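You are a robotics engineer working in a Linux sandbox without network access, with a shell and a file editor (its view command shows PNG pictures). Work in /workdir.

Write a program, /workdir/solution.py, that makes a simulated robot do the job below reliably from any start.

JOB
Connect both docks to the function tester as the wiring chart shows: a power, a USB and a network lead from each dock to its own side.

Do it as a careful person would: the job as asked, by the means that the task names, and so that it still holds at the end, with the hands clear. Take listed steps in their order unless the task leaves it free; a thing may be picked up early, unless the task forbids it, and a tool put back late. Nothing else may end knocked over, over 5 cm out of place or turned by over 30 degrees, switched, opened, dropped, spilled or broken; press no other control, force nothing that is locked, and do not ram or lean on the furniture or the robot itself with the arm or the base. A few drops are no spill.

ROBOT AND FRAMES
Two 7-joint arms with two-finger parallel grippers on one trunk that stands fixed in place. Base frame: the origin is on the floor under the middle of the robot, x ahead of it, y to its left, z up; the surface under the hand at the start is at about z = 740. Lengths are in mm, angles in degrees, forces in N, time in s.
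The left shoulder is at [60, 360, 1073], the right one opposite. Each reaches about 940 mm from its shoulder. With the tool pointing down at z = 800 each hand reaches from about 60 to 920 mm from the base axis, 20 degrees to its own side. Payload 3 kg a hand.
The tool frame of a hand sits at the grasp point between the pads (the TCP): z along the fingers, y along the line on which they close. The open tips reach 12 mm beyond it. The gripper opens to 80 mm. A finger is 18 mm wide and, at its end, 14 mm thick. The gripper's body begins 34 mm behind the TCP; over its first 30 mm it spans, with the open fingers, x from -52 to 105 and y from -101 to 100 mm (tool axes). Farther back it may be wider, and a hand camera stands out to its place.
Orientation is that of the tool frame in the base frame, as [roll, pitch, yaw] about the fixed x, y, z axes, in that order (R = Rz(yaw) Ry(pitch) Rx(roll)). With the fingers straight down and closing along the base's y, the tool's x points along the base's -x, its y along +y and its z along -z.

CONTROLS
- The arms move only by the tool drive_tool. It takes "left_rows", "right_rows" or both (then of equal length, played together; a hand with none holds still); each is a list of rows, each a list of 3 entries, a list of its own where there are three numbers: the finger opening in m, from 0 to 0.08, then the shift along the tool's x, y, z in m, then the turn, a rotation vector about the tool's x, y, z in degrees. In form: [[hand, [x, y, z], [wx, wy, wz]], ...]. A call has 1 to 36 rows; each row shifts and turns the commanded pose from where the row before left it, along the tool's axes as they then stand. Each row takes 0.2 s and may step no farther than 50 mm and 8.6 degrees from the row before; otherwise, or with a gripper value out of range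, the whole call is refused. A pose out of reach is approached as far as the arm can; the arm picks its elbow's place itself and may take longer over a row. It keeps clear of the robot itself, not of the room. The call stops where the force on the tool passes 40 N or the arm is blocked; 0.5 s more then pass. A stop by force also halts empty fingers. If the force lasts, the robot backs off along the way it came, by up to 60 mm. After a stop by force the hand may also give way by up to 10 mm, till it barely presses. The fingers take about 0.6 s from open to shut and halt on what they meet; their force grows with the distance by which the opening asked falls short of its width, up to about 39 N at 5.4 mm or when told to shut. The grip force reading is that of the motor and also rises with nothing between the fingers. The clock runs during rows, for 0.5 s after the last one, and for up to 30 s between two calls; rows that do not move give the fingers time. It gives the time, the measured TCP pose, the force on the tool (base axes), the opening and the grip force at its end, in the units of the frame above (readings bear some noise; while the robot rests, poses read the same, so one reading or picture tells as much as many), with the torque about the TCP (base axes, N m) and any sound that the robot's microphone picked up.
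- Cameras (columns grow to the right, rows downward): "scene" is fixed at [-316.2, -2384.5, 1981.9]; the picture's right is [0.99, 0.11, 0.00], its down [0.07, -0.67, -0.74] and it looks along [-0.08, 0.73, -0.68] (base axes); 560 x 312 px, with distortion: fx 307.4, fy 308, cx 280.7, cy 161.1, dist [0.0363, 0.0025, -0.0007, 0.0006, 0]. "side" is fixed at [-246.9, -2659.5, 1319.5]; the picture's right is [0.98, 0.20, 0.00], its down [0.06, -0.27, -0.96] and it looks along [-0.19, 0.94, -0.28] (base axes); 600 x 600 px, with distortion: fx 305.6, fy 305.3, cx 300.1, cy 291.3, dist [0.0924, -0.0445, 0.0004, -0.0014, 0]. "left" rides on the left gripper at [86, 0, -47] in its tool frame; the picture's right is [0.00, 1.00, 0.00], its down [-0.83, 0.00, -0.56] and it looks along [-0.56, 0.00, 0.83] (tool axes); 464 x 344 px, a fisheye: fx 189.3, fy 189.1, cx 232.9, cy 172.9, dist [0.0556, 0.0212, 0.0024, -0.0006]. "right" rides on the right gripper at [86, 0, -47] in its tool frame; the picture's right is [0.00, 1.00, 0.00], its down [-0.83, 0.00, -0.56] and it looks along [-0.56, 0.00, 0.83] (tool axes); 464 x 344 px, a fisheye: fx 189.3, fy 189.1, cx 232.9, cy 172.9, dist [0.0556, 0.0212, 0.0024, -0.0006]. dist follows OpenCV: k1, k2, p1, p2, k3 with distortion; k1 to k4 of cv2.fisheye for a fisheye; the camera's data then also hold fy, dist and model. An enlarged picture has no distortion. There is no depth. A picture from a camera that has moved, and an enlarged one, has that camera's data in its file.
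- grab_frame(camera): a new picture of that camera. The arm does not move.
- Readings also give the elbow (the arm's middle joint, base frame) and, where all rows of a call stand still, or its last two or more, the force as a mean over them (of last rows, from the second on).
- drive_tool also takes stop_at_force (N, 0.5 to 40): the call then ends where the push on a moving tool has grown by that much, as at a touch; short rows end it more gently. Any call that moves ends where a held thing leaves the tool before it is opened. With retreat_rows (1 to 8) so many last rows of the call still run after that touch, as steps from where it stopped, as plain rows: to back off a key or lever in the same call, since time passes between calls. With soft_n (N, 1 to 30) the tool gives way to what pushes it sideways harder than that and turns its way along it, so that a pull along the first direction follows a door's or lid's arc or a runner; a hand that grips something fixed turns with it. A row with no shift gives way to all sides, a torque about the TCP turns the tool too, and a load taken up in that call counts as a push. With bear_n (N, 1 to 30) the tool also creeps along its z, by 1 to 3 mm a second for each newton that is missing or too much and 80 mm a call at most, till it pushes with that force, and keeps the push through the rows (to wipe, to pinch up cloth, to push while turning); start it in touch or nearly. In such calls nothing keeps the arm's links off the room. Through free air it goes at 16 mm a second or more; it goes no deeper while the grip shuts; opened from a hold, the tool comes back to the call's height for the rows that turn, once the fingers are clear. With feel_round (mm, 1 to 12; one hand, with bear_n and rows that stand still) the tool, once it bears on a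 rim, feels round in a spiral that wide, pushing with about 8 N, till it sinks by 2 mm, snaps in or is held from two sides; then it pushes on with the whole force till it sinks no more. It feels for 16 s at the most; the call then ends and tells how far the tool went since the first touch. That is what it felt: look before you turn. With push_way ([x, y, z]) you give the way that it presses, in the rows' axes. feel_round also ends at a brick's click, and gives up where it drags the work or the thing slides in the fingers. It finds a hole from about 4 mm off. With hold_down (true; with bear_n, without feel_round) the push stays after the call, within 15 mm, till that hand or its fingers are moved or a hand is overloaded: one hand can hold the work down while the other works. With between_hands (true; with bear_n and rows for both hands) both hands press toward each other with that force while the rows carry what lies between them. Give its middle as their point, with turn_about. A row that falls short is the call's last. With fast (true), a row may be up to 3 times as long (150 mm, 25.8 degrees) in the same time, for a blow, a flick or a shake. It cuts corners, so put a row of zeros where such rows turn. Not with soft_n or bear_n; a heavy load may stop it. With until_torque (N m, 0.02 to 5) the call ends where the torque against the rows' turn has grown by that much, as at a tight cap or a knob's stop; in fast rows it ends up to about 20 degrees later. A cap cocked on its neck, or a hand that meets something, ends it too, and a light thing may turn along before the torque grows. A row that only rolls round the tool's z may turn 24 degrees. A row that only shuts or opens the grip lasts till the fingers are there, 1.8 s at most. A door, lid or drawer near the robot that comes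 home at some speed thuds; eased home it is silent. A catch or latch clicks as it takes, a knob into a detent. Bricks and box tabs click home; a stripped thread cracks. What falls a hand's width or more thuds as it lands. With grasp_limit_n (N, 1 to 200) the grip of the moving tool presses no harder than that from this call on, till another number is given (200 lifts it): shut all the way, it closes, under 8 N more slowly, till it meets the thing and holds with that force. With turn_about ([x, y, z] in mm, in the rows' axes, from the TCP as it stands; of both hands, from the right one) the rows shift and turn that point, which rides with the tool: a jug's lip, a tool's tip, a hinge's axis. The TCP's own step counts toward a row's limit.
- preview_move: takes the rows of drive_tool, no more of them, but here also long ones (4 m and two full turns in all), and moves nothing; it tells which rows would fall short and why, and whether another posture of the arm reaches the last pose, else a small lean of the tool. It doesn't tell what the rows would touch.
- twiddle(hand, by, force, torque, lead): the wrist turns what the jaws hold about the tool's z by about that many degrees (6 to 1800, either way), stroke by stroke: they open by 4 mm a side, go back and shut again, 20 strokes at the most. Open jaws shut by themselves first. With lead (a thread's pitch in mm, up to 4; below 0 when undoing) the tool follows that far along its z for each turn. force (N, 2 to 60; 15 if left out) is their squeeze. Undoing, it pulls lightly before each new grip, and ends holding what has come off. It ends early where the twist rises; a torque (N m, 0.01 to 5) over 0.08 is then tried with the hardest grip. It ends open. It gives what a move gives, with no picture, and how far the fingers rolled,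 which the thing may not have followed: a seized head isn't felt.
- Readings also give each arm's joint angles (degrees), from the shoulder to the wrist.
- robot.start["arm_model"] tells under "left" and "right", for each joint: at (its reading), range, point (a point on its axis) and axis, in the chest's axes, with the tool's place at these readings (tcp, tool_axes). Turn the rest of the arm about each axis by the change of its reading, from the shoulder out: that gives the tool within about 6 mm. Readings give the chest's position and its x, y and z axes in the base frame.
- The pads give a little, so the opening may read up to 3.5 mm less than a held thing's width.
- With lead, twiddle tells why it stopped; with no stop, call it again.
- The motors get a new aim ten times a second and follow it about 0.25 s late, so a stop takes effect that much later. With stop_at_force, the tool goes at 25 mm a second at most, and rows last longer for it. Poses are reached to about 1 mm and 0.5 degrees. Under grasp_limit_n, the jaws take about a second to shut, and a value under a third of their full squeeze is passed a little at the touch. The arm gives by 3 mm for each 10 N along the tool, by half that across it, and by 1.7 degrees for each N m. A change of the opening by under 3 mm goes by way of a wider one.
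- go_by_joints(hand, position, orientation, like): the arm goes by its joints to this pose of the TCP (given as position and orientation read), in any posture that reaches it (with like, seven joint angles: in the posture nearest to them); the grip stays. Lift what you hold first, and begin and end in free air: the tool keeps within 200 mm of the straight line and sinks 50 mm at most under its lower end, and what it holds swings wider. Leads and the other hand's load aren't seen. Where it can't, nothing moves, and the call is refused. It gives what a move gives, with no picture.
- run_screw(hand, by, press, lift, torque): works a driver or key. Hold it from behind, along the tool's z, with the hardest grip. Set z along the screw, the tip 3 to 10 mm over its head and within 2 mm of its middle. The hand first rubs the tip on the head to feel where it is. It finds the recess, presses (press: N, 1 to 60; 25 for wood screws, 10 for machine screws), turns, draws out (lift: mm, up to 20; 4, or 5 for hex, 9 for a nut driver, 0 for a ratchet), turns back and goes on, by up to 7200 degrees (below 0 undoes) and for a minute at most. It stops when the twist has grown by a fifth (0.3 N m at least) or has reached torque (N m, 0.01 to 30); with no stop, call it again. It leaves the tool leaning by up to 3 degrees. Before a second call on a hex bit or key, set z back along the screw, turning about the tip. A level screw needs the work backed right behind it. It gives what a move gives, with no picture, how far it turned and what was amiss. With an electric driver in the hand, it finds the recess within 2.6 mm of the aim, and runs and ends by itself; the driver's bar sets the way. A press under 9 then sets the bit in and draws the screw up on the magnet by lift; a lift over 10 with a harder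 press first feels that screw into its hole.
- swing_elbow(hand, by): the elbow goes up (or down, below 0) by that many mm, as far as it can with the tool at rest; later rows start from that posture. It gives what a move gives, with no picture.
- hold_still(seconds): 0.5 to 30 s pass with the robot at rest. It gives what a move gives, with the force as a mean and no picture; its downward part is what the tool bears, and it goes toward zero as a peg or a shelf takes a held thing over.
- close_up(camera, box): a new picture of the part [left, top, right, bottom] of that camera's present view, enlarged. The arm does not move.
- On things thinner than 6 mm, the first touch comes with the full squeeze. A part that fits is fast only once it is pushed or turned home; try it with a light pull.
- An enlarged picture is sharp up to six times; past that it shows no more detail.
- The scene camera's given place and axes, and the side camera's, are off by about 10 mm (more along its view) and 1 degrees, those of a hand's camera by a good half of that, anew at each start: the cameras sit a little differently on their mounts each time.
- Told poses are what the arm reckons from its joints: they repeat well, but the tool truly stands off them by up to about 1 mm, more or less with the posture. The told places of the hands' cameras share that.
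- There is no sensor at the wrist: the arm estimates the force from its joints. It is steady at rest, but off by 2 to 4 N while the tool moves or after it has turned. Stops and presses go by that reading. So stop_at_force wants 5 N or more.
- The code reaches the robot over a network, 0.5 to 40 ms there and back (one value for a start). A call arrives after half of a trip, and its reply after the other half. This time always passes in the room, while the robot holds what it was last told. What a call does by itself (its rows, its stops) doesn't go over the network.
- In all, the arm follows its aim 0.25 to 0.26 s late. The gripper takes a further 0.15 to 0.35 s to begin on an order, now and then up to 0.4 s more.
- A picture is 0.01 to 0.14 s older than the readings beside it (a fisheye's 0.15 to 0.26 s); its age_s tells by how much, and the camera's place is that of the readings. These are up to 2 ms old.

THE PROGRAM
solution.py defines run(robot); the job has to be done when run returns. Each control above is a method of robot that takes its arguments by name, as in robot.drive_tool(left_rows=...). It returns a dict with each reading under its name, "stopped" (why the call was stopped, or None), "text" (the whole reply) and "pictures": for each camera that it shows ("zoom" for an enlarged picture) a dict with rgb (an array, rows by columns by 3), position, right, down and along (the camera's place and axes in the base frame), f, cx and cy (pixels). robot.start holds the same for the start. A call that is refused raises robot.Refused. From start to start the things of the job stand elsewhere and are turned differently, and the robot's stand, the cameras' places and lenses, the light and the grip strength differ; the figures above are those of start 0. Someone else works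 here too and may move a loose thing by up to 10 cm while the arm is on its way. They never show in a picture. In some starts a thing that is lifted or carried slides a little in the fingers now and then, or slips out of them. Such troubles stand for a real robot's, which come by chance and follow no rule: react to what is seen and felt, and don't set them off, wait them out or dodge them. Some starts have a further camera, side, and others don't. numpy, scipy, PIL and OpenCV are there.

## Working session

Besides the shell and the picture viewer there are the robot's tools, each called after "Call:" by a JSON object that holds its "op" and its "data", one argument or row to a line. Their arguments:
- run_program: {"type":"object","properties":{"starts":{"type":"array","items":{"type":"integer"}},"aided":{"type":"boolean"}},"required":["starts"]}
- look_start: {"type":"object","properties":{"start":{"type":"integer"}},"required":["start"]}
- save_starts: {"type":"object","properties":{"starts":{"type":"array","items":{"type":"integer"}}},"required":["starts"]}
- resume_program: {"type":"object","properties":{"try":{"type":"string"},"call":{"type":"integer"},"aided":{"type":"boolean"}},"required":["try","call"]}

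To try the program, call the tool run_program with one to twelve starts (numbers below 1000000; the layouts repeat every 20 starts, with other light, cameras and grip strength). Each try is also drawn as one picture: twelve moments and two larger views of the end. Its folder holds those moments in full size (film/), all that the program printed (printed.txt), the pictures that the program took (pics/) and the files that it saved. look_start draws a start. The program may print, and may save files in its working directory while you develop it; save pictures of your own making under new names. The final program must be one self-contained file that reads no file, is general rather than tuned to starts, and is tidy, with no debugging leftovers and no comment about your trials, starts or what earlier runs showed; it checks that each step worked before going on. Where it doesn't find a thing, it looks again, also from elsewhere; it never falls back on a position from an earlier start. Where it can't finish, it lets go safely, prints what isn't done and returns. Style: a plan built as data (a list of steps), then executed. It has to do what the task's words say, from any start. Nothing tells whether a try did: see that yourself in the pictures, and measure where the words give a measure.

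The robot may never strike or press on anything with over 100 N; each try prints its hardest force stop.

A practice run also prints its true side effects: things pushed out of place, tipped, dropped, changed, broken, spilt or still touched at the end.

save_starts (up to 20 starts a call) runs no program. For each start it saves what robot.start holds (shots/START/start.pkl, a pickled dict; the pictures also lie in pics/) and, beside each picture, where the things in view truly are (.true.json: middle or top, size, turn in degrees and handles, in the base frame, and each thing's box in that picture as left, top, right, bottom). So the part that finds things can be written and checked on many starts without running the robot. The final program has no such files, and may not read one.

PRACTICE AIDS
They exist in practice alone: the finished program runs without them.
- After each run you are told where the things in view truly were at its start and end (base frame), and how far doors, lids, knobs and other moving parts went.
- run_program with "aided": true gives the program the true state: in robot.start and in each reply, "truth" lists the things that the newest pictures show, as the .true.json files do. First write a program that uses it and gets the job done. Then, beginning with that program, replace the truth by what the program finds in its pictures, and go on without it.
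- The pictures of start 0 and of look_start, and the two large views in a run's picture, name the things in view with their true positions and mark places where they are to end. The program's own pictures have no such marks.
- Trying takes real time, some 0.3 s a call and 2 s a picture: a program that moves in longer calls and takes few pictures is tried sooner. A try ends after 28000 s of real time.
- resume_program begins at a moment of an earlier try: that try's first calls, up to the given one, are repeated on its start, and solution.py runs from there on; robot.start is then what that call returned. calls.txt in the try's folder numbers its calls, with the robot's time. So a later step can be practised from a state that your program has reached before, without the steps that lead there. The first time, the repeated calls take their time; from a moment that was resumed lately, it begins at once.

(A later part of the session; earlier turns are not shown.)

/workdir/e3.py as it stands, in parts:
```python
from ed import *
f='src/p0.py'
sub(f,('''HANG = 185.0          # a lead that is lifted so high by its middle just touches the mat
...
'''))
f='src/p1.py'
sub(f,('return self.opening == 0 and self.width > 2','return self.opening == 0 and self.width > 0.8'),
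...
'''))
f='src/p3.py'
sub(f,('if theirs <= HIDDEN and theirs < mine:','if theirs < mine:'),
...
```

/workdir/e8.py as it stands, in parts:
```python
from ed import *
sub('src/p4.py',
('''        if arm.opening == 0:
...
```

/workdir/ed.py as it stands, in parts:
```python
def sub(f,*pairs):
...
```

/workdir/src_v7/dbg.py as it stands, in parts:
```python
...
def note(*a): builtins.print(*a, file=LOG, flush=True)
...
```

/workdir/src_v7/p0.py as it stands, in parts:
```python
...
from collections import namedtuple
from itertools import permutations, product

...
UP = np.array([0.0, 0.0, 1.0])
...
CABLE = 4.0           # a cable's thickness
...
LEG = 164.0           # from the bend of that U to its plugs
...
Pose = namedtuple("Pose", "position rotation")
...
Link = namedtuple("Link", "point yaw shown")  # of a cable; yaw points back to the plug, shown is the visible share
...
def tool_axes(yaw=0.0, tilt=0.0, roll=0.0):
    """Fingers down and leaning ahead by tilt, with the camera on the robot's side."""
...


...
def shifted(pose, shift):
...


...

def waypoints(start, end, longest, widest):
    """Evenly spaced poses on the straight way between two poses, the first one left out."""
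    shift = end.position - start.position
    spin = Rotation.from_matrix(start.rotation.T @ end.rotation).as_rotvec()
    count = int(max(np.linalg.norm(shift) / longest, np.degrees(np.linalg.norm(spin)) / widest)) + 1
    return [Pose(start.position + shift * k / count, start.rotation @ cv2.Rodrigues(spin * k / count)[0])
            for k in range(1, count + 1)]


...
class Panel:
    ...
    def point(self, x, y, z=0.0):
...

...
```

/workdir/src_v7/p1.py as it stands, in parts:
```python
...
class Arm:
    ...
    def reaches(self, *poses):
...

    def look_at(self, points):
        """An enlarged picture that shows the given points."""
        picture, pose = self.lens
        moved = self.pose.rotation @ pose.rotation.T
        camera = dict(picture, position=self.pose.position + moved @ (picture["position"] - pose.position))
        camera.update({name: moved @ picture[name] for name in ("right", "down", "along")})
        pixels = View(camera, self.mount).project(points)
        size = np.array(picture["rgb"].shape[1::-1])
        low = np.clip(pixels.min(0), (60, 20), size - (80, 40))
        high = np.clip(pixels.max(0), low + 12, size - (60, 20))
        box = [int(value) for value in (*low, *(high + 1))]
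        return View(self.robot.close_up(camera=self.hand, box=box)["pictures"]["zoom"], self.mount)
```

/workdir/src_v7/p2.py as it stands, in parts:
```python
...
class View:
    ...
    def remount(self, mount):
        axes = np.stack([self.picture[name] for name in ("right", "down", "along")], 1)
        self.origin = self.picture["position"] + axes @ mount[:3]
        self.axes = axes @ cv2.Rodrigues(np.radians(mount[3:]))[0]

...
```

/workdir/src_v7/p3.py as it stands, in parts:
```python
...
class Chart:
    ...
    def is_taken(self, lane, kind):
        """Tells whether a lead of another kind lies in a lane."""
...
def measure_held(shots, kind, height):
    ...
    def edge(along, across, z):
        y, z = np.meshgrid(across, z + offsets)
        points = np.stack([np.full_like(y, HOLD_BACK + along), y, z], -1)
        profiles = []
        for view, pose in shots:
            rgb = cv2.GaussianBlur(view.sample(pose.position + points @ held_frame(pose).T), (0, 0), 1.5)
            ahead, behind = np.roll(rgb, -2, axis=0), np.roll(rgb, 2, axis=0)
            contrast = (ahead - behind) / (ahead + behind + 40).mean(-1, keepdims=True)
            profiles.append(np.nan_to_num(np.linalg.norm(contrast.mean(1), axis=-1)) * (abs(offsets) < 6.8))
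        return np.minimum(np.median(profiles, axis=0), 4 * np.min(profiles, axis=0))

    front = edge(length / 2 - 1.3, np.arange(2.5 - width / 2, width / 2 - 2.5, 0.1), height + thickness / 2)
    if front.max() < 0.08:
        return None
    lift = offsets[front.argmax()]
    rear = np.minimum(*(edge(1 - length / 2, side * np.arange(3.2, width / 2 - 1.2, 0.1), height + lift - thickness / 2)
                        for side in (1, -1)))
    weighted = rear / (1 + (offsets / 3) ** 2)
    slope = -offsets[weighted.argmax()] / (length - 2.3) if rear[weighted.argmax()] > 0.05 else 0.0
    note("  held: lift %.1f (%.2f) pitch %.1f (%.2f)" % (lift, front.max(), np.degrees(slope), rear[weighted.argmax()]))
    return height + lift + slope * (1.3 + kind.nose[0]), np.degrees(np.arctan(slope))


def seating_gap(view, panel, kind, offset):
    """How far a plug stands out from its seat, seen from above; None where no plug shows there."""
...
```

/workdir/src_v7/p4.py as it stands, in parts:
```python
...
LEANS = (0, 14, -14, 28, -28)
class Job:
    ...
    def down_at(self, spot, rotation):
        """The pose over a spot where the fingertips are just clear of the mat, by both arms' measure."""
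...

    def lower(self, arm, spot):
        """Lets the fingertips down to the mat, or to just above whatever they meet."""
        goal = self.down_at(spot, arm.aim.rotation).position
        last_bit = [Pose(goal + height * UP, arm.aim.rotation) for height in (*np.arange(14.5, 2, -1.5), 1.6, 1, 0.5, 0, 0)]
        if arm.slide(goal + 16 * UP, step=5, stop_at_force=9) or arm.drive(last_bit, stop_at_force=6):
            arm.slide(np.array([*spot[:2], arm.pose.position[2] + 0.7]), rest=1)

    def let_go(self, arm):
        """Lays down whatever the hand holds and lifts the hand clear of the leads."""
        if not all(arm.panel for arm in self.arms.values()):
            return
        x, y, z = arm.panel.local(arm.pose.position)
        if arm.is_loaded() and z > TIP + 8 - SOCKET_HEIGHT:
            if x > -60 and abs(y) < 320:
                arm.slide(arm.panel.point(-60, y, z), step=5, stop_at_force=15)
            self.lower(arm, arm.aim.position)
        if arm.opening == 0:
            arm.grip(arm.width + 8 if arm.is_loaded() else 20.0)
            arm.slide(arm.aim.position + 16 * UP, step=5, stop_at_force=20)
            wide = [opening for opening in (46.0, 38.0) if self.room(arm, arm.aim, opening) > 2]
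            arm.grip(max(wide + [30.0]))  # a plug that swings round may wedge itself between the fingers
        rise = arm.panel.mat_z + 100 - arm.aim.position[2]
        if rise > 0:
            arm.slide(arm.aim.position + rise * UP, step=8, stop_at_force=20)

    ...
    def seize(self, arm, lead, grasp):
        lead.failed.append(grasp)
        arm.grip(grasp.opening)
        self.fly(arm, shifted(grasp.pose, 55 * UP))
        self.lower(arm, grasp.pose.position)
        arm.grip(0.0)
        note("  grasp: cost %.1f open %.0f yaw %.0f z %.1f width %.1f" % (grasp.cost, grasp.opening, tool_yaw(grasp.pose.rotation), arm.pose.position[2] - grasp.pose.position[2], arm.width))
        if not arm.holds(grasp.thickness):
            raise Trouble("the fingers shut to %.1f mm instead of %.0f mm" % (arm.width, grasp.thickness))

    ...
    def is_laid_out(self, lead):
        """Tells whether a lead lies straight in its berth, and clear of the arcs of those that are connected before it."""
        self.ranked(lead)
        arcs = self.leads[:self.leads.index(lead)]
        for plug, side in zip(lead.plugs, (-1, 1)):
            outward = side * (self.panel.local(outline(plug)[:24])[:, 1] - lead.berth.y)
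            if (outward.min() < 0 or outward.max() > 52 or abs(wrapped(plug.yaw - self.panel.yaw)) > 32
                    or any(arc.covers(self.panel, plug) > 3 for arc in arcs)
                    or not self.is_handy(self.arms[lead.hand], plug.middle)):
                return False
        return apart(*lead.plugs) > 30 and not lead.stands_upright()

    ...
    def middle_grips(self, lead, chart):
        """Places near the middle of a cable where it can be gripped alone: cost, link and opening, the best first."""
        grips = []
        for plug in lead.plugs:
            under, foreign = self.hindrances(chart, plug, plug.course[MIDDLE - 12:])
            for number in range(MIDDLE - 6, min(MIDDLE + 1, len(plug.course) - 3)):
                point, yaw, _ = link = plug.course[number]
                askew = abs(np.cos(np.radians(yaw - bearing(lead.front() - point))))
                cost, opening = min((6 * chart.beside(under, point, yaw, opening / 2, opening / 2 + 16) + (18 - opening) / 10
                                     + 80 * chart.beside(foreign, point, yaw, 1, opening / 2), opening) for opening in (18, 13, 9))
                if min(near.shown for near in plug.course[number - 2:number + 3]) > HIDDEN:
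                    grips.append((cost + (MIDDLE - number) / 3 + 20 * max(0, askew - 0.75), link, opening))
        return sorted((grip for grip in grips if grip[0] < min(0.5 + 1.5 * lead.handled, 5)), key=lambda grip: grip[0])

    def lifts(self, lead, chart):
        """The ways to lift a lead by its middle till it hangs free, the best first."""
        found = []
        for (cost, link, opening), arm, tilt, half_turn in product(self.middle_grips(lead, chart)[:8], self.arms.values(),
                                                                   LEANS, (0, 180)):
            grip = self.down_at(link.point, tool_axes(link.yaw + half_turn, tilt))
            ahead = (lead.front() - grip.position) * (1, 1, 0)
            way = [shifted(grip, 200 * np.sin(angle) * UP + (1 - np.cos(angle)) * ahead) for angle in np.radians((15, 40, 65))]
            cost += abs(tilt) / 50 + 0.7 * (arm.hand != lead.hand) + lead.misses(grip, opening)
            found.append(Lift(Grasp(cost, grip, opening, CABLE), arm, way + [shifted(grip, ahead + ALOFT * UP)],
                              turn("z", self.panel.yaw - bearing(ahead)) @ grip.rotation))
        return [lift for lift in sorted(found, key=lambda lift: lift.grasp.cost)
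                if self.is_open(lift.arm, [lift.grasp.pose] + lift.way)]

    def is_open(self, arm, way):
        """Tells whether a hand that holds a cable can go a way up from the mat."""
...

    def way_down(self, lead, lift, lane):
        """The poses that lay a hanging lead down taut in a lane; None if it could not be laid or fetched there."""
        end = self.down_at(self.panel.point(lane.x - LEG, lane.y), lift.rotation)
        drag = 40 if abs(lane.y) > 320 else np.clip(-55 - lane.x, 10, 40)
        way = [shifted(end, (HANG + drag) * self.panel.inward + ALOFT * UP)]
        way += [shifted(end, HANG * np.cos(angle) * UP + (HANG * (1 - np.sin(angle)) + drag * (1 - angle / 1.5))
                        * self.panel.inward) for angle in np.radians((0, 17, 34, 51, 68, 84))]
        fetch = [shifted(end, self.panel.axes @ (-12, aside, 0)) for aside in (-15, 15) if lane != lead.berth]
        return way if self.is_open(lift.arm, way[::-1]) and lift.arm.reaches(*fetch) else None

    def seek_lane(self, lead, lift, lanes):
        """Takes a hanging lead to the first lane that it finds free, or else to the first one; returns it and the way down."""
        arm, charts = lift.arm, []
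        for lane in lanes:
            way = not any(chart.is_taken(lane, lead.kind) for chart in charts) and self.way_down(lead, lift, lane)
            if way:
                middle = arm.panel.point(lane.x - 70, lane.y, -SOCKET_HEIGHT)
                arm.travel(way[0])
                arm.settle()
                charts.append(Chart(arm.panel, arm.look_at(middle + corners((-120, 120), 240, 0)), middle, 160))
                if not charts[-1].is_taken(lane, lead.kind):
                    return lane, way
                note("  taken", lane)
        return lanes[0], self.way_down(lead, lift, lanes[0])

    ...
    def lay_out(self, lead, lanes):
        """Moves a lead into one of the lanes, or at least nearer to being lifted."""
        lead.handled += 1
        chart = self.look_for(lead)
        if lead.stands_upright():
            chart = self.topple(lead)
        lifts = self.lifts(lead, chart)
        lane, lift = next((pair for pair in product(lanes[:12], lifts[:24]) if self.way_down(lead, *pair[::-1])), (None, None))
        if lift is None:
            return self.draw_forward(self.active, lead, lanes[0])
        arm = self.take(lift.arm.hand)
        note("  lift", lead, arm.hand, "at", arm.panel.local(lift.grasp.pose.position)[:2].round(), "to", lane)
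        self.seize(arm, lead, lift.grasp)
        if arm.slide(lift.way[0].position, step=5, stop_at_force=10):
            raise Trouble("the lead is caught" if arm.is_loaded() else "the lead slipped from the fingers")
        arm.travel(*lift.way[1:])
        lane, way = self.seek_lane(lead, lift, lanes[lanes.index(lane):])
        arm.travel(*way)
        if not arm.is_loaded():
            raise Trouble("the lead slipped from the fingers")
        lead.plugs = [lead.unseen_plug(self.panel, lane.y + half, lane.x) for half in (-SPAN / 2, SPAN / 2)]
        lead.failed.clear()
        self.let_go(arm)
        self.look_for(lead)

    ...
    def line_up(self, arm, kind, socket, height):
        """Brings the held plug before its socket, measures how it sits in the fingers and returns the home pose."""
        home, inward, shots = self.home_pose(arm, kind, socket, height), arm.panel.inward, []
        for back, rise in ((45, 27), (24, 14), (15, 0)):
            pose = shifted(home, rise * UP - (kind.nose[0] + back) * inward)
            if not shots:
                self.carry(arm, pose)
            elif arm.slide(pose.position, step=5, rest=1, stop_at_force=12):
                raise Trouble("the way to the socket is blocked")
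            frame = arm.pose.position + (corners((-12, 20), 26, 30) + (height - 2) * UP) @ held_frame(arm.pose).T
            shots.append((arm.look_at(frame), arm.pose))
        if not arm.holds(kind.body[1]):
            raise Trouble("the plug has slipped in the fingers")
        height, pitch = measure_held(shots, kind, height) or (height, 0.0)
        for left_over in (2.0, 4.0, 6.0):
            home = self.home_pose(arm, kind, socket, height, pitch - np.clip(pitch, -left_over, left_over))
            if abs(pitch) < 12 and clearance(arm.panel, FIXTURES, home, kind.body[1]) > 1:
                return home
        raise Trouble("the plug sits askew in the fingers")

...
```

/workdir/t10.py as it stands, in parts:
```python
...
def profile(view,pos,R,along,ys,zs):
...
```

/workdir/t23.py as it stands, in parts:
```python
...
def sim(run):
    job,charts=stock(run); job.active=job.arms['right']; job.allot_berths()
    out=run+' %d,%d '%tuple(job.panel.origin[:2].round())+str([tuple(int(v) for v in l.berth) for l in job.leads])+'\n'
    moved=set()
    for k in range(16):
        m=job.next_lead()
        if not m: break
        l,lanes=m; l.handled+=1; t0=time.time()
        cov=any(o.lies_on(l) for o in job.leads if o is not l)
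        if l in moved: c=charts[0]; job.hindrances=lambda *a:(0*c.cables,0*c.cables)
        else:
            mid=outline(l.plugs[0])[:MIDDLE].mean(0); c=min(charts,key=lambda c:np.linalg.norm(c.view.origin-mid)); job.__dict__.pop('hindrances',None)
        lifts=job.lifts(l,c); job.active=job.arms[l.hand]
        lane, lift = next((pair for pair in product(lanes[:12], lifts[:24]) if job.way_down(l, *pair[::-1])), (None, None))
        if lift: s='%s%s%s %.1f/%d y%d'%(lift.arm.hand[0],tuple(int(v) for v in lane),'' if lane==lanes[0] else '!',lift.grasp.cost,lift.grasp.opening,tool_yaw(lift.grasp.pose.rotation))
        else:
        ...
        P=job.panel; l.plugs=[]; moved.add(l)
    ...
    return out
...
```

```bash
cd /workdir && cat > e9.py <<'E'
from ed import *
sub('src/p0.py',
('''def waypoints(start''','''def camera_axes(picture):
    return np.stack([picture[name] for name in ("right", "down", "along")], 1)


def waypoints(start'''))
sub('src/p1.py',
('''    def look_at(self, points):''','''    def pose_in(self, view):
        """Where the hand was when it took a picture."""
        picture, pose = self.lens
        moved = camera_axes(view.picture) @ camera_axes(picture).T
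        return Pose(view.picture["position"] - moved @ (picture["position"] - pose.position), moved @ pose.rotation)

    def look_at(self, points):'''))
sub('src/p2.py',
('''        axes = np.stack([self.picture[name] for name in ("right", "down", "along")], 1)
''','''        axes = camera_axes(self.picture)
'''))
sub('src/p3.py',
('''        return np.minimum(np.median(profiles, axis=0), 4 * np.min(profiles, axis=0))

    front = edge(length / 2 - 1.3, np.arange(2.5 - width / 2, width / 2 - 2.5, 0.1), height + thickness / 2)
    if front.max() < 0.08:
        return None
    lift = offsets[front.argmax()]
    rear = np.minimum(*(edge(1 - length / 2, side * np.arange(3.2, width / 2 - 1.2, 0.1), height + lift - thickness / 2)
                        for side in (1, -1)))
    weighted = rear / (1 + (offsets / 3) ** 2)
    slope = -offsets[weighted.argmax()] / (length - 2.3) if rear[weighted.argmax()] > 0.05 else 0.0
    note("  held: lift %.1f (%.2f) pitch %.1f (%.2f)" % (lift, front.max(), np.degrees(slope), rear[weighted.argmax()]))
''','''        return np.minimum(np.median(profiles, axis=0), 4 * np.min(profiles, axis=0))

    def peak(profile, least):
        best = np.argmax(profile / (1 + (offsets / 3.5) ** 2))
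        return offsets[best] if profile[best] > least else None

    front = edge(length / 2 - 1.3, np.arange(2.5 - width / 2, width / 2 - 2.5, 0.1), height + thickness / 2)
    lift = peak(front, 0.08)
    if lift is None:
        return None
    rear = np.minimum(*(edge(1 - length / 2, side * np.arange(3.2, width / 2 - 1.2, 0.1), height + lift - thickness / 2)
                        for side in (1, -1)))
    slope = -(peak(rear, 0.05) or 0.0) / (length - 2.3)
    note("  held: lift %.1f (%.2f) pitch %.1f (%.2f)" % (lift, front.max(), np.degrees(slope), rear.max()))
'''))
sub('src/p4.py',
('''            shots.append((arm.look_at(frame), arm.pose))
''','''            view = arm.look_at(frame)
            shots.append((view, arm.pose_in(view)))
'''),
('''    def lower(self, arm, spot):
        """Lets the fingertips down to the mat, or to just above whatever they meet."""
        goal = self.down_at(spot, arm.aim.rotation).position
''','''    def lower(self, arm, spot, thickness):
        """Lets the fingertips down to a thing on the mat, or to just above whatever they meet."""
        goal = self.down_at(spot, arm.aim.rotation).position + 0.8 * (thickness > 2 * CABLE) * UP
'''),
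('''            self.lower(arm, arm.aim.position)''','''            self.lower(arm, arm.aim.position, arm.width)'''),
('''        self.lower(arm, grasp.pose.position)''','''        self.lower(arm, grasp.pose.position, grasp.thickness)'''),
('''        arcs = self.leads[:self.leads.index(lead)]
''','''        arcs, spread = self.leads[:self.leads.index(lead)], 52 + 8 * min(lead.handled, 2)
'''),
('''outward.max() > 52 or''','''outward.max() > spread or'''),
('''    def lifts(self, lead, chart):
        """The ways to lift a lead by its middle till it hangs free, the best first."""
        found = []
        for (cost, link, opening), arm, tilt, half_turn in product(self.middle_grips(lead, chart)[:8], self.arms.values(),
                                                                   LEANS, (0, 180)):
            grip = self.down_at(link.point, tool_axes(link.yaw + half_turn, tilt))
            ahead = (lead.front() - grip.position) * (1, 1, 0)
''','''    def lifts(self, lead, grips, front):
        """Yields the ways to lift a lead by its middle till it hangs free over its plugs, the best first."""
        found = []
        for (cost, link, opening), arm, tilt, half_turn in product(grips, self.arms.values(), LEANS, (0, 180)):
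            grip = self.down_at(link.point, tool_axes(link.yaw + half_turn, tilt))
            ahead = (front - grip.position) * (1, 1, 0)
'''),
('''        return [lift for lift in sorted(found, key=lambda lift: lift.grasp.cost)
                if self.is_open(lift.arm, [lift.grasp.pose] + lift.way)]
''','''        for lift in sorted(found, key=lambda lift: lift.grasp.cost):
            if self.is_open(lift.arm, [lift.grasp.pose] + lift.way):
                yield lift
'''),
('''    def way_down(self, lead, lift, lane):
        """The poses that lay a hanging lead down taut in a lane; None if it could not be laid or fetched there."""
''','''    def way_down(self, lift, lane):
        """The poses that lay a hanging lead down taut in a lane, or None where the arm cannot do that."""
'''),
('''        fetch = [shifted(end, self.panel.axes @ (-12, aside, 0)) for aside in (-15, 15) if lane != lead.berth]
        return way if self.is_open(lift.arm, way[::-1]) and lift.arm.reaches(*fetch) else None
''','''        return way if self.is_open(lift.arm, way[::-1]) else None

    def is_usable(self, lead, lane):
        """Tells whether a lane is a lead's berth, or whether the lead could be fetched from there to its berth."""
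        y = lane.y + 10 * np.sign(lane.y)
        middle = Link(self.panel.point(lane.x - LEG - 5, y), self.panel.yaw + 90, 1.0)
        lifts = self.lifts(lead, [(0.0, middle, 18)], self.panel.point(lane.x, y))
        return lane == lead.berth or any(self.way_down(lift, lead.berth) for lift in lifts)
'''),
('''            way = not any(chart.is_taken(lane, lead.kind) for chart in charts) and self.way_down(lead, lift, lane)
            if way:
''','''            way = not any(chart.is_taken(lane, lead.kind) for chart in charts) and self.way_down(lift, lane)
            if way and self.is_usable(lead, lane):
'''),
('''        return lanes[0], self.way_down(lead, lift, lanes[0])''','''        return lanes[0], self.way_down(lift, lanes[0])'''),
('''        lifts = self.lifts(lead, chart)
        lane, lift = next((pair for pair in product(lanes[:12], lifts[:24]) if self.way_down(lead, *pair[::-1])), (None, None))
''','''        lifts = list(islice(self.lifts(lead, self.middle_grips(lead, chart), lead.front()), 24))
        lane, lift = next(((lane, lift) for lane in lanes[:16] if lifts and self.is_usable(lead, lane)
                           for lift in lifts if self.way_down(lift, lane)), (None, None))
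'''),
('''        return sorted((grip for grip in grips if grip[0] < min(0.5 + 1.5 * lead.handled, 5)), key=lambda grip: grip[0])
''','''        limit = min(0.5 + 1.5 * lead.handled, 5)
        return sorted((grip for grip in grips if grip[0] < limit), key=lambda grip: grip[0])[:8]
'''),
)
sub('src/p0.py',('from itertools import permutations, product','from itertools import islice, permutations, product'))
sub('t23.py',("lifts=job.lifts(l,c);","lifts=list(islice(job.lifts(l,job.middle_grips(l,c),l.front()),24));"),
("next((pair for pair in product(lanes[:12], lifts[:24]) if job.way_down(l, *pair[::-1])), (None, None))","next(((lane, lift) for lane in lanes[:16] if lifts and job.is_usable(l, lane) for lift in lifts if job.way_down(lift, lane)), (None, None))"))
E
python3 e9.py && sh build.sh && nproc && time python3 t23.py 032_start46 032_start44 032_start54 032_start48 027_start21 032_start55 | cut -c1-700
```

```text
2
032_start46 530,9 [(-100, -154), (-75, -254), (-155, -54), (-100, 154), (-65, 319), (-155, 54)]
 | ln r(-100, 154) 0.7/18 y61 | lU r(-65, 319) 1.0/18 y102 | lp l(-100, 245)! 2.5/18 y-34 | rU PULL(-121,22) 16s | rU r(-155, -54) 0.0/18 y90 | lp r(-155, 54) 0.7/18 y90 | rn* l(-100, -315)! 1.0/18 y-118 | rp l(-100, -154) 1.4/18 y-31 | rn l(-75, -254) 0.7/18 y-90
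032_start44 530,61 [(-100, -154), (-100, -254), (-155, -54), (-100, 154), (-65, 319), (-155, 54)]
 | rU r(-155, -54) 0.0/18 y63 | lU PULL(-134,276) 17s | lU r(-65, 319) 1.3/18 y90 | ln PULL(-128,135) 15s | rp l(-50, -355) 1.0/18 y-82 | rn l(-100, -254) 0.7/18 y-108 | rp l(-100, -154) 0.7/18 y-90 | ln r(-100, 205)! 0.7/18 y90 | lp l(-155, 54) 0.3/18 y-77 | ln r(-100, 154) 0.7/18 y90
032_start54 529,10 [(-100, -154), (-75, -254), (-155, -54), (-100, 154), (-60, 319), (-155, 54)]
 | rn l(-75, -254) 2.3/18 y-84 14s | lU PULL(-158,264) 13s | lU r(-60, 319) 1.0/18 y90 | rU* r(-155, -54) 0.0/18 y78 | lp l(-155, 54) 0.0/18 y-84
032_start48 681,109 [(-100, -154), (-100, -254), (-155, -54), (-100, 154), (-100, 294), (-155, 54)]
 | rp r(-100, -154) 0.0/18 y-97 | rn r(-100, -254) 0.0/18 y-70 | ln l(-100, 154) 0.0/18 y-72 | lU PULL(-157,250) | rU r(-100, -75) 0.0/18 y-97 | lp l(-155, 54) 1.3/18 y55 | rU r(-155, -54) 0.0/18 y-90
027_start21 530,10 [(-100, -154), (-75, -254), (-155, -54), (-100, 154), (-60, 319), (-155, 54)]
 | rn l(-75, -254) 0.7/18 y-112 | rp r(-100, -154) 0.3/18 y63 | rU r(-155, -54) 0.0/18 y73 | lp l(-155, 54) 0.0/18 y-102 12s | lU* PULL(-59,269) 13s | ln PULL(-75,159) 13s
032_start55 531,60 [(-100, -154), (-100, -254), (-155, -54), (-100, 154), (-70, 319), (-155, 54)]
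 | rp r(-100, -154) 0.0/18 y85 12s | rn l(-100, -254) 0.7/18 y-54 | rU r(-155, -54) 0.0/18 y91 13s | lU PULL(-155,235) 12s | ln r(-100, 154) 0.7/18 y75 | lp l(-155, 54) 0.3/18 y-100 14s | lU r(-70, 319) 1.3/18 y90
real	4m25.219s
user	7m39.672s
sys	0m49.482s
```

Call:
{"op": "run_program", "data": {
  "starts": [60,61,62,63,72,77,78,79,66,74,64,68]
}}

```text
start 60: the program ran to its end; ended at 1496 s after 917 calls; force stops 0; side effects: none; picture: runs/033_start60/film.png
truly, at the start (base frame, mm): power lead middle [387.0, 74.0, 743.0]; power plug middle [489.0, 91.0, 746.0], turned -95.0 degrees; power plug middle [485.0, 40.0, 746.0], turned -95.0 degrees; usb lead middle [414.0, 306.0, 742.0]; usb plug middle [517.0, 305.0, 744.0], turned -105.0 degrees; usb plug middle [503.0, 255.0, 744.0], turned -105.0 degrees; network lead middle [306.0, 71.0, 742.0]; network plug middle [401.0, 114.0, 747.0], turned -80.0 degrees; network plug middle [410.0, 63.0, 747.0], turned -80.0 degrees; power lead middle [353.0, -157.0, 743.0]; power plug middle [452.0, -128.0, 746.0], turned -88.0 degrees; power plug middle [454.0, -180.0, 746.0], turned -88.0 degrees; usb lead middle [360.0, -41.0, 742.0]; usb plug middle [457.0, -6.0, 744.0], turned -85.0 degrees; usb plug middle [462.0, -58.0, 744.0], turned -85.0 degrees; network lead middle [414.0, -232.0, 743.0]
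truly, at the end (base frame, mm): power lead middle [468.0, 156.0, 760.0]; power plug middle [566.0, 194.0, 776.0], turned -90.0 degrees; power plug middle [566.0, 114.0, 775.0], turned -90.0 degrees; usb lead middle [474.0, 154.0, 761.0]; usb plug middle [566.0, 230.0, 776.0], turned -90.0 degrees; usb plug middle [566.0, 78.0, 776.0], turned -90.0 degrees; network lead middle [488.0, 155.0, 759.0]; network plug middle [569.0, 266.0, 776.0], turned -90.0 degrees; network plug middle [569.0, 42.0, 776.0], turned -90.0 degrees; power lead middle [469.0, -133.0, 759.0]; power plug middle [566.0, -94.0, 776.0], turned -90.0 degrees; power plug middle [566.0, -174.0, 776.0], turned -90.0 degrees; usb lead middle [473.0, -134.0, 765.0]; usb plug middle [566.0, -58.0, 777.0], turned -90.0 degrees; usb plug middle [566.0, -210.0, 776.0], turned -90.0 degrees; network lead middle [486.0, -134.0, 765.0]
756 connect left USB lead: the plug did not snap in
917 All six leads are plugged in.

start 61: the program ran to its end; ended at 1626 s after 1025 calls; force stops 0; side effects: none; picture: runs/033_start61/film.png
truly, at the start (base frame, mm): power lead middle [364.0, 96.0, 743.0]; power plug middle [467.0, 97.0, 746.0], turned -104.0 degrees; power plug middle [454.0, 46.0, 746.0], turned -104.0 degrees; usb lead middle [374.0, 251.0, 745.0]; usb plug middle [462.0, 305.0, 744.0], turned -78.0 degrees; usb plug middle [477.0, 255.0, 744.0], turned -72.0 degrees; network lead middle [370.0, 222.0, 745.0]; network plug middle [471.0, 192.0, 747.0], turned -121.0 degrees; network plug middle [442.0, 146.0, 747.0], turned -122.0 degrees; power lead middle [361.0, -100.0, 743.0]; power plug middle [459.0, -133.0, 746.0], turned -123.0 degrees; power plug middle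 [430.0, -177.0, 746.0], turned -123.0 degrees; usb lead middle [353.0, -21.0, 742.0]; usb plug middle [456.0, -30.0, 744.0], turned -110.0 degrees; usb plug middle [438.0, -79.0, 744.0], turned -110.0 degrees; network lead middle [329.0, -207.0, 743.0]
truly, at the end (base frame, mm): power lead middle [419.0, 154.0, 760.0]; power plug middle [516.0, 194.0, 776.0], turned -90.0 degrees; power plug middle [516.0, 114.0, 776.0], turned -90.0 degrees; usb lead middle [424.0, 152.0, 759.0]; usb plug middle [516.0, 230.0, 776.0], turned -90.0 degrees; usb plug middle [516.0, 78.0, 776.0], turned -90.0 degrees; network lead middle [438.0, 154.0, 759.0]; network plug middle [519.0, 266.0, 776.0], turned -90.0 degrees; network plug middle [519.0, 42.0, 776.0], turned -90.0 degrees; power lead middle [419.0, -132.0, 759.0]; power plug middle [516.0, -94.0, 776.0], turned -90.0 degrees; power plug middle [516.0, -174.0, 776.0], turned -90.0 degrees; usb lead middle [423.0, -134.0, 764.0]; usb plug middle [516.0, -58.0, 776.0], turned -90.0 degrees; usb plug middle [516.0, -210.0, 776.0], turned -90.0 degrees; network lead middle [436.0, -133.0, 764.0]
1025 All six leads are plugged in.

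start 62: the program ran to its end; ended at 1403 s after 896 calls; force stops 0; side effects: none; picture: runs/033_start62/film.png
truly, at the start (base frame, mm): power lead middle [467.0, 109.0, 743.0]; power plug middle [571.0, 104.0, 746.0], turned -107.0 degrees; power plug middle [555.0, 54.0, 746.0], turned -107.0 degrees; usb lead middle [445.0, 190.0, 742.0]; usb plug middle [541.0, 226.0, 744.0], turned -84.0 degrees; usb plug middle [547.0, 174.0, 744.0], turned -84.0 degrees; network lead middle [556.0, 117.0, 744.0]; network plug middle [631.0, 188.0, 747.0], turned -61.0 degrees; network plug middle [656.0, 142.0, 747.0], turned -61.0 degrees; power lead middle [491.0, -122.0, 743.0]; power plug middle [594.0, -132.0, 746.0], turned -110.0 degrees; power plug middle [576.0, -181.0, 746.0], turned -110.0 degrees; usb lead middle [522.0, 4.0, 742.0]; usb plug middle [623.0, -15.0, 744.0], turned -116.0 degrees; usb plug middle [600.0, -62.0, 744.0], turned -116.0 degrees; network lead middle [536.0, -287.0, 743.0]
truly, at the end (base frame, mm): power lead middle [569.0, 155.0, 761.0]; power plug middle [666.0, 194.0, 776.0], turned -90.0 degrees; power plug middle [666.0, 114.0, 776.0], turned -90.0 degrees; usb lead middle [574.0, 154.0, 759.0]; usb plug middle [666.0, 230.0, 776.0], turned -90.0 degrees; usb plug middle [666.0, 78.0, 776.0], turned -90.0 degrees; network lead middle [587.0, 153.0, 759.0]; network plug middle [669.0, 266.0, 776.0], turned -90.0 degrees; network plug middle [669.0, 42.0, 776.0], turned -90.0 degrees; power lead middle [571.0, -138.0, 756.0]; power plug middle [666.0, -94.0, 776.0], turned -90.0 degrees; power plug middle [666.0, -174.0, 776.0], turned -90.0 degrees; usb lead middle [573.0, -134.0, 763.0];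 usb plug middle [666.0, -58.0, 776.0], turned -90.0 degrees; usb plug middle [666.0, -209.0, 776.0], turned -90.0 degrees; network lead middle [586.0, -134.0, 764.0]
896 All six leads are plugged in.

start 63: the program ran to its end; ended at 1149 s after 752 calls; force stops 0; side effects: none; picture: runs/033_start63/film.png
truly, at the start (base frame, mm): power lead middle [517.0, 26.0, 747.0]; power plug middle [587.0, 100.0, 746.0], turned -57.0 degrees; power plug middle [615.0, 57.0, 746.0], turned -57.0 degrees; usb lead middle [541.0, 203.0, 742.0]; usb plug middle [640.0, 231.0, 744.0], turned -89.0 degrees; usb plug middle [642.0, 179.0, 744.0], turned -89.0 degrees; network lead middle [406.0, 84.0, 742.0]; network plug middle [505.0, 119.0, 747.0], turned -85.0 degrees; network plug middle [509.0, 67.0, 747.0], turned -85.0 degrees; power lead middle [394.0, -64.0, 741.0]; power plug middle [494.0, -38.0, 746.0], turned -90.0 degrees; power plug middle [494.0, -90.0, 746.0], turned -90.0 degrees; usb lead middle [519.0, -89.0, 744.0]; usb plug middle [622.0, -99.0, 744.0], turned -114.0 degrees; usb plug middle [601.0, -147.0, 744.0], turned -114.0 degrees; network lead middle [652.0, -373.0, 743.0]
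truly, at the end (base frame, mm): power lead middle [569.0, 157.0, 764.0]; power plug middle [666.0, 194.0, 776.0], turned -90.0 degrees; power plug middle [666.0, 114.0, 776.0], turned -90.0 degrees; usb lead middle [574.0, 154.0, 760.0]; usb plug middle [666.0, 230.0, 776.0], turned -90.0 degrees; usb plug middle [666.0, 78.0, 776.0], turned -90.0 degrees; network lead middle [588.0, 155.0, 760.0]; network plug middle [669.0, 266.0, 776.0], turned -90.0 degrees; network plug middle [669.0, 42.0, 776.0], turned -90.0 degrees; power lead middle [568.0, -134.0, 762.0]; power plug middle [666.0, -94.0, 776.0], turned -90.0 degrees; power plug middle [666.0, -174.0, 776.0], turned -90.0 degrees; usb lead middle [575.0, -136.0, 757.0]; usb plug middle [666.0, -58.0, 776.0], turned -90.0 degrees; usb plug middle [666.0, -210.0, 776.0], turned -90.0 degrees; network lead middle [586.0, -132.0, 764.0]
752 All six leads are plugged in.

start 72: the program ran to its end; ended at 1927 s after 1196 calls; force stops 0; side effects: none; picture: runs/033_start72/film.png
truly, at the start (base frame, mm): power lead middle [502.0, 99.0, 743.0]; power plug middle [608.0, 104.0, 746.0], turned -111.0 degrees; power plug middle [589.0, 55.0, 746.0], turned -111.0 degrees; usb lead middle [530.0, 325.0, 742.0]; usb plug middle [631.0, 304.0, 744.0], turned -117.0 degrees; usb plug middle [608.0, 257.0, 744.0], turned -117.0 degrees; network lead middle [431.0, 156.0, 743.0]; network plug middle [531.0, 189.0, 747.0], turned -86.0 degrees; network plug middle [534.0, 137.0, 747.0], turned -86.0 degrees; power lead middle [479.0, -172.0, 745.0]; power plug middle [573.0, -127.0, 746.0], turned -77.0 degrees; power plug middle [581.0, -178.0, 746.0], turned -78.0 degrees; usb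 lead middle [531.0, 0.0, 742.0]; usb plug middle [633.0, 7.0, 744.0], turned -101.0 degrees; usb plug middle [623.0, -44.0, 744.0], turned -101.0 degrees; network lead middle [513.0, -207.0, 759.0]
truly, at the end (base frame, mm): power lead middle [570.0, 141.0, 761.0]; power plug middle [666.0, 194.0, 776.0], turned -90.0 degrees; power plug middle [666.0, 114.0, 776.0], turned -90.0 degrees; usb lead middle [574.0, 155.0, 759.0]; usb plug middle [666.0, 230.0, 776.0], turned -90.0 degrees; usb plug middle [666.0, 78.0, 776.0], turned -90.0 degrees; network lead middle [587.0, 155.0, 760.0]; network plug middle [669.0, 266.0, 776.0], turned -90.0 degrees; network plug middle [669.0, 42.0, 776.0], turned -90.0 degrees; power lead middle [571.0, -138.0, 756.0]; power plug middle [666.0, -94.0, 776.0], turned -90.0 degrees; power plug middle [666.0, -174.0, 776.0], turned -90.0 degrees; usb lead middle [573.0, -134.0, 763.0]; usb plug middle [666.0, -58.0, 776.0], turned -90.0 degrees; usb plug middle [666.0, -210.0, 776.0], turned -90.0 degrees; network lead middle [586.0, -135.0, 764.0]
924 connect left network lead: the lead slipped from the fingers
1196 All six leads are plugged in.

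start 77: the program ran to its end; ended at 1623 s after 1013 calls; force stops 0; side effects: none; picture: runs/033_start77/film.png
truly, at the start (base frame, mm): power lead middle [463.0, 42.0, 743.0]; power plug middle [558.0, 82.0, 746.0], turned -82.0 degrees; power plug middle [565.0, 30.0, 746.0], turned -82.0 degrees; usb lead middle [410.0, 219.0, 742.0]; usb plug middle [487.0, 287.0, 744.0], turned -63.0 degrees; usb plug middle [511.0, 241.0, 744.0], turned -66.0 degrees; network lead middle [427.0, 165.0, 744.0]; network plug middle [532.0, 178.0, 747.0], turned -96.0 degrees; network plug middle [524.0, 127.0, 747.0], turned -99.0 degrees; power lead middle [511.0, -153.0, 745.0]; power plug middle [618.0, -142.0, 746.0], turned -98.0 degrees; power plug middle [602.0, -194.0, 746.0], turned -94.0 degrees; usb lead middle [527.0, -118.0, 742.0]; usb plug middle [602.0, -47.0, 744.0], turned -61.0 degrees; usb plug middle [626.0, -93.0, 744.0], turned -62.0 degrees; network lead middle [471.0, -213.0, 743.0]
truly, at the end (base frame, mm): power lead middle [569.0, 154.0, 761.0]; power plug middle [666.0, 194.0, 776.0], turned -90.0 degrees; power plug middle [666.0, 114.0, 776.0], turned -90.0 degrees; usb lead middle [574.0, 154.0, 759.0]; usb plug middle [666.0, 230.0, 776.0], turned -90.0 degrees; usb plug middle [666.0, 78.0, 776.0], turned -90.0 degrees; network lead middle [588.0, 155.0, 760.0]; network plug middle [669.0, 266.0, 776.0], turned -91.0 degrees; network plug middle [669.0, 42.0, 776.0], turned -90.0 degrees; power lead middle [569.0, -132.0, 759.0]; power plug middle [666.0, -94.0, 776.0], turned -90.0 degrees; power plug middle [666.0, -174.0, 776.0], turned -90.0 degrees; usb lead middle [573.0, -134.0, 765.0]; usb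 plug middle [666.0, -58.0, 776.0], turned -90.0 degrees; usb plug middle [666.0, -210.0, 776.0], turned -90.0 degrees; network lead middle [586.0, -134.0, 765.0]
432 sort_out right: the lead slipped from the fingers
788 connect left network lead: the lead slipped from the fingers
1013 All six leads are plugged in.

start 78: the program ran to its end; ended at 1311 s after 816 calls; force stops 0; side effects: none; picture: runs/033_start78/film.png
truly, at the start (base frame, mm): power lead middle [365.0, 69.0, 743.0]; power plug middle [468.0, 78.0, 746.0], turned -100.0 degrees; power plug middle [459.0, 27.0, 746.0], turned -100.0 degrees; usb lead middle [302.0, 311.0, 742.0]; usb plug middle [405.0, 308.0, 744.0], turned -106.0 degrees; usb plug middle [390.0, 258.0, 744.0], turned -106.0 degrees; network lead middle [290.0, 151.0, 743.0]; network plug middle [391.0, 182.0, 747.0], turned -88.0 degrees; network plug middle [393.0, 130.0, 747.0], turned -88.0 degrees; power lead middle [304.0, -93.0, 743.0]; power plug middle [406.0, -111.0, 746.0], turned -115.0 degrees; power plug middle [385.0, -158.0, 746.0], turned -114.0 degrees; usb lead middle [395.0, -5.0, 742.0]; usb plug middle [495.0, -29.0, 744.0], turned -118.0 degrees; usb plug middle [471.0, -74.0, 744.0], turned -118.0 degrees; network lead middle [467.0, -347.0, 743.0]
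truly, at the end (base frame, mm): power lead middle [419.0, 155.0, 760.0]; power plug middle [516.0, 194.0, 776.0], turned -90.0 degrees; power plug middle [516.0, 114.0, 776.0], turned -90.0 degrees; usb lead middle [424.0, 155.0, 758.0]; usb plug middle [516.0, 230.0, 775.0], turned -90.0 degrees; usb plug middle [516.0, 78.0, 776.0], turned -90.0 degrees; network lead middle [438.0, 154.0, 759.0]; network plug middle [519.0, 266.0, 776.0], turned -90.0 degrees; network plug middle [519.0, 42.0, 776.0], turned -90.0 degrees; power lead middle [419.0, -133.0, 759.0]; power plug middle [516.0, -94.0, 776.0], turned -90.0 degrees; power plug middle [516.0, -174.0, 776.0], turned -90.0 degrees; usb lead middle [423.0, -134.0, 764.0]; usb plug middle [516.0, -58.0, 776.0], turned -90.0 degrees; usb plug middle [516.0, -210.0, 776.0], turned -90.0 degrees; network lead middle [436.0, -134.0, 765.0]
816 All six leads are plugged in.

start 79: the program ran to its end; ended at 1249 s after 800 calls; force stops 0; side effects: none; picture: runs/033_start79/film.png
truly, at the start (base frame, mm): power lead middle [473.0, 170.0, 743.0]; power plug middle [573.0, 195.0, 746.0], turned -91.0 degrees; power plug middle [572.0, 143.0, 746.0], turned -91.0 degrees; usb lead middle [405.0, 399.0, 742.0]; usb plug middle [506.0, 422.0, 744.0], turned -92.0 degrees; usb plug middle [504.0, 370.0, 744.0], turned -92.0 degrees; network lead middle [419.0, 319.0, 743.0]; network plug middle [524.0, 314.0, 747.0], turned -107.0 degrees; network plug middle [509.0, 265.0, 747.0], turned -107.0 degrees; power lead middle [480.0, -23.0, 743.0]; power plug middle [588.0, -24.0, 746.0], turned -123.0 degrees; power plug middle [560.0, -67.0, 746.0], turned -123.0 degrees; usb lead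 middle [427.0, 36.0, 742.0]; usb plug middle [528.0, 54.0, 744.0], turned -95.0 degrees; usb plug middle [524.0, 2.0, 744.0], turned -95.0 degrees; network lead middle [400.0, -197.0, 743.0]
truly, at the end (base frame, mm): power lead middle [518.0, 255.0, 760.0]; power plug middle [616.0, 294.0, 776.0], turned -90.0 degrees; power plug middle [616.0, 214.0, 776.0], turned -90.0 degrees; usb lead middle [524.0, 254.0, 760.0]; usb plug middle [616.0, 330.0, 776.0], turned -90.0 degrees; usb plug middle [616.0, 178.0, 776.0], turned -91.0 degrees; network lead middle [538.0, 254.0, 761.0]; network plug middle [619.0, 366.0, 776.0], turned -90.0 degrees; network plug middle [619.0, 142.0, 776.0], turned -90.0 degrees; power lead middle [541.0, -69.0, 766.0]; power plug middle [616.0, 6.0, 776.0], turned -90.0 degrees; power plug middle [616.0, -74.0, 775.0], turned -90.0 degrees; usb lead middle [522.0, -35.0, 782.0]; usb plug middle [616.0, 42.0, 776.0], turned -90.0 degrees; usb plug middle [616.0, -110.0, 776.0], turned -90.0 degrees; network lead middle [537.0, -43.0, 779.0]
281 sort_out right: the lead slipped from the fingers
800 All six leads are plugged in.

start 66: the program ran to its end; ended at 2214 s after 1408 calls; force stops 1, the hardest at 40 N; side effects: none; picture: runs/033_start66/film.png
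truly, at the start (base frame, mm): power lead middle [385.0, 56.0, 744.0]; power plug middle [484.0, 86.0, 746.0], turned -88.0 degrees; power plug middle [484.0, 34.0, 746.0], turned -90.0 degrees; usb lead middle [376.0, 302.0, 742.0]; usb plug middle [475.0, 332.0, 744.0], turned -88.0 degrees; usb plug middle [477.0, 280.0, 744.0], turned -88.0 degrees; network lead middle [366.0, 210.0, 743.0]; network plug middle [464.0, 173.0, 747.0], turned -125.0 degrees; network plug middle [435.0, 131.0, 747.0], turned -125.0 degrees; power lead middle [338.0, -207.0, 744.0]; power plug middle [409.0, -132.0, 746.0], turned -58.0 degrees; power plug middle [438.0, -175.0, 746.0], turned -58.0 degrees; usb lead middle [306.0, 29.0, 742.0]; usb plug middle [406.0, 58.0, 744.0], turned -90.0 degrees; usb plug middle [406.0, 5.0, 744.0], turned -89.0 degrees; network lead middle [327.0, -203.0, 745.0]
truly, at the end (base frame, mm): power lead middle [419.0, 155.0, 760.0]; power plug middle [516.0, 194.0, 776.0], turned -90.0 degrees; power plug middle [516.0, 114.0, 776.0], turned -90.0 degrees; usb lead middle [424.0, 152.0, 759.0]; usb plug middle [516.0, 230.0, 777.0], turned -90.0 degrees; usb plug middle [516.0, 78.0, 776.0], turned -90.0 degrees; network lead middle [438.0, 154.0, 760.0]; network plug middle [519.0, 266.0, 776.0], turned -90.0 degrees; network plug middle [519.0, 42.0, 776.0], turned -90.0 degrees; power lead middle [419.0, -133.0, 759.0]; power plug middle [516.0, -94.0, 776.0], turned -90.0 degrees; power plug middle [516.0, -174.0, 776.0], turned -90.0 degrees; usb lead middle [423.0, -134.0, 765.0]; usb plug middle [516.0, -58.0, 776.0], turned -90.0 degrees; usb plug middle [516.0, -210.0, 776.0], turned -90.0 degrees; network lead middle [436.0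, -134.0, 765.0]
404 sort_out right: a move was refused: it found no way there; nothing moved
456 sort_out right: a move was refused: it found no way there; nothing moved
667 sort_out right: the fingers shut to 13.6 mm instead of 4 mm
1408 All six leads are plugged in.

start 74: the program crashed; ended at 3551 s after 2300 calls; force stops 1, the hardest at 42 N; side effects: none; picture: runs/033_start74/film.png
truly, at the start (base frame, mm): power lead middle [371.0, 56.0, 744.0]; power plug middle [469.0, 97.0, 746.0], turned -81.0 degrees; power plug middle [470.0, 46.0, 746.0], turned -79.0 degrees; usb lead middle [278.0, 232.0, 742.0]; usb plug middle [358.0, 297.0, 744.0], turned -66.0 degrees; usb plug middle [379.0, 250.0, 744.0], turned -66.0 degrees; network lead middle [288.0, 148.0, 743.0]; network plug middle [389.0, 176.0, 747.0], turned -89.0 degrees; network plug middle [390.0, 124.0, 747.0], turned -89.0 degrees; power lead middle [373.0, -149.0, 743.0]; power plug middle [472.0, -121.0, 746.0], turned -89.0 degrees; power plug middle [473.0, -173.0, 746.0], turned -89.0 degrees; usb lead middle [346.0, -7.0, 743.0]; usb plug middle [449.0, -10.0, 745.0], turned -105.0 degrees; usb plug middle [434.0, -60.0, 744.0], turned -106.0 degrees; network lead middle [482.0, -281.0, 743.0]
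truly, at the end (base frame, mm): power lead middle [419.0, -132.0, 758.0]; power plug middle [516.0, -94.0, 776.0], turned -90.0 degrees; power plug middle [516.0, -174.0, 776.0], turned -90.0 degrees; usb lead middle [424.0, 155.0, 760.0]; usb plug middle [516.0, 230.0, 777.0], turned -90.0 degrees; usb plug middle [516.0, 78.0, 776.0], turned -90.0 degrees; network lead middle [437.0, 154.0, 762.0]; network plug middle [519.0, 266.0, 776.0], turned -90.0 degrees; network plug middle [519.0, 42.0, 776.0], turned -90.0 degrees; power lead middle [338.0, 104.0, 758.0]; power plug middle [215.0, 99.0, 660.0], turned 1.0 degrees; power plug middle [516.0, 114.0, 777.0], turned -7.0 degrees; usb lead middle [423.0, -134.0, 764.0]; usb plug middle [516.0, -58.0, 776.0], turned -90.0 degrees; usb plug middle [516.0, -210.0, 776.0], turned -90.0 degrees; network lead middle [436.0, -134.0, 765.0]
415 sort_out right: the plug is no longer where it was
530 sort_out right: the plug is no longer where it was
604 sort_out right: the plug is no longer where it was
678 sort_out right: the plug is no longer where it was
950 sort_out right: the fingers shut to 0.0 mm instead of 4 mm
1185 sort_out right: the fingers shut to 0.0 mm instead of 4 mm
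1277 sort_out right: the left arm was stopped on its way
1888 connect left power lead: no loose plug of the left power lead was found
1922 connect left power lead: no loose plug of the left power lead was found
1957 connect left power lead: no loose plug of the left power lead was found
1991 connect left power lead: no loose plug of the left power lead was found
2025 connect left power lead: no loose plug of the left power lead was found
2059 connect left power lead: no loose plug of the left power lead was found
2093 connect left power lead: no loose plug of the left power lead was found
2127 connect left power lead: no loose plug of the left power lead was found
2161 connect left power lead: no loose plug of the left power lead was found
2195 connect left power lead: no loose plug of the left power lead was found
2229 connect left power lead: no loose plug of the left power lead was found
2263 connect left power lead: no loose plug of the left power lead was found
too long

start 64: the program ran to its end; ended at 1670 s after 1046 calls; force stops 0; side effects: none; picture: runs/033_start64/film.png
truly, at the start (base frame, mm): power lead middle [403.0, 159.0, 743.0]; power plug middle [491.0, 214.0, 746.0], turned -73.0 degrees; power plug middle [506.0, 164.0, 746.0], turned -75.0 degrees; usb lead middle [294.0, 335.0, 742.0]; usb plug middle [393.0, 364.0, 744.0], turned -89.0 degrees; usb plug middle [394.0, 312.0, 744.0], turned -89.0 degrees; network lead middle [302.0, 181.0, 744.0]; network plug middle [398.0, 222.0, 747.0], turned -81.0 degrees; network plug middle [406.0, 170.0, 747.0], turned -82.0 degrees; power lead middle [375.0, -137.0, 750.0]; power plug middle [468.0, -98.0, 746.0], turned -81.0 degrees; power plug middle [476.0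, -150.0, 746.0], turned -82.0 degrees; usb lead middle [375.0, 78.0, 744.0]; usb plug middle [475.0, 52.0, 744.0], turned -117.0 degrees; usb plug middle [449.0, 7.0, 744.0], turned -121.0 degrees; network lead middle [310.0, -140.0, 743.0]
truly, at the end (base frame, mm): power lead middle [419.0, 205.0, 761.0]; power plug middle [516.0, 244.0, 776.0], turned -90.0 degrees; power plug middle [516.0, 164.0, 776.0], turned -90.0 degrees; usb lead middle [424.0, 205.0, 760.0]; usb plug middle [516.0, 280.0, 776.0], turned -90.0 degrees; usb plug middle [516.0, 128.0, 776.0], turned -90.0 degrees; network lead middle [438.0, 204.0, 762.0]; network plug middle [519.0, 92.0, 776.0], turned 90.0 degrees; network plug middle [519.0, 316.0, 776.0], turned 90.0 degrees; power lead middle [423.0, -99.0, 768.0]; power plug middle [516.0, -44.0, 776.0], turned -90.0 degrees; power plug middle [516.0, -124.0, 776.0], turned -90.0 degrees; usb lead middle [424.0, -84.0, 760.0]; usb plug middle [516.0, -8.0, 776.0], turned -90.0 degrees; usb plug middle [516.0, -160.0, 776.0], turned -90.0 degrees; network lead middle [438.0, -85.0, 759.0]
1046 All six leads are plugged in.

start 68: the program ran to its end; ended at 1343 s after 855 calls; force stops 0; side effects: none; picture: runs/033_start68/film.png
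truly, at the start (base frame, mm): power lead middle [538.0, 125.0, 743.0]; power plug middle [630.0, 172.0, 746.0], turned -78.0 degrees; power plug middle [641.0, 121.0, 746.0], turned -77.0 degrees; usb lead middle [423.0, 355.0, 742.0]; usb plug middle [521.0, 387.0, 744.0], turned -87.0 degrees; usb plug middle [524.0, 335.0, 744.0], turned -87.0 degrees; network lead middle [499.0, 220.0, 743.0]; network plug middle [591.0, 271.0, 747.0], turned -75.0 degrees; network plug middle [604.0, 221.0, 747.0], turned -75.0 degrees; power lead middle [503.0, -16.0, 743.0]; power plug middle [606.0, -8.0, 746.0], turned -100.0 degrees; power plug middle [597.0, -59.0, 746.0], turned -100.0 degrees; usb lead middle [472.0, 78.0, 744.0]; usb plug middle [575.0, 84.0, 745.0], turned -104.0 degrees; usb plug middle [564.0, 32.0, 744.0], turned -100.0 degrees; network lead middle [494.0, -201.0, 743.0]
truly, at the end (base frame, mm): power lead middle [569.0, 254.0, 761.0]; power plug middle [666.0, 294.0, 776.0], turned -90.0 degrees; power plug middle [666.0, 214.0, 776.0], turned -90.0 degrees; usb lead middle [574.0, 254.0, 759.0]; usb plug middle [666.0, 330.0, 776.0], turned -90.0 degrees; usb plug middle [666.0, 178.0, 776.0], turned -90.0 degrees; network lead middle [588.0, 254.0, 759.0]; network plug middle [669.0, 366.0, 776.0], turned -90.0 degrees; network plug middle [669.0, 142.0, 776.0], turned -90.0 degrees; power lead middle [569.0, -33.0, 758.0]; power plug middle [666.0, 6.0, 776.0], turned -90.0 degrees; power plug middle [666.0, -74.0, 775.0], turned -90.0 degrees; usb lead middle [573.0, -34.0, 765.0]; usb plug middle [666.0, 42.0, 777.0], turned -90.0 degrees; usb plug middle [666.0, -110.0, 776.0], turned -90.0 degrees; network lead middle [586.0,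 -33.0, 765.0]
855 All six leads are plugged in.
```

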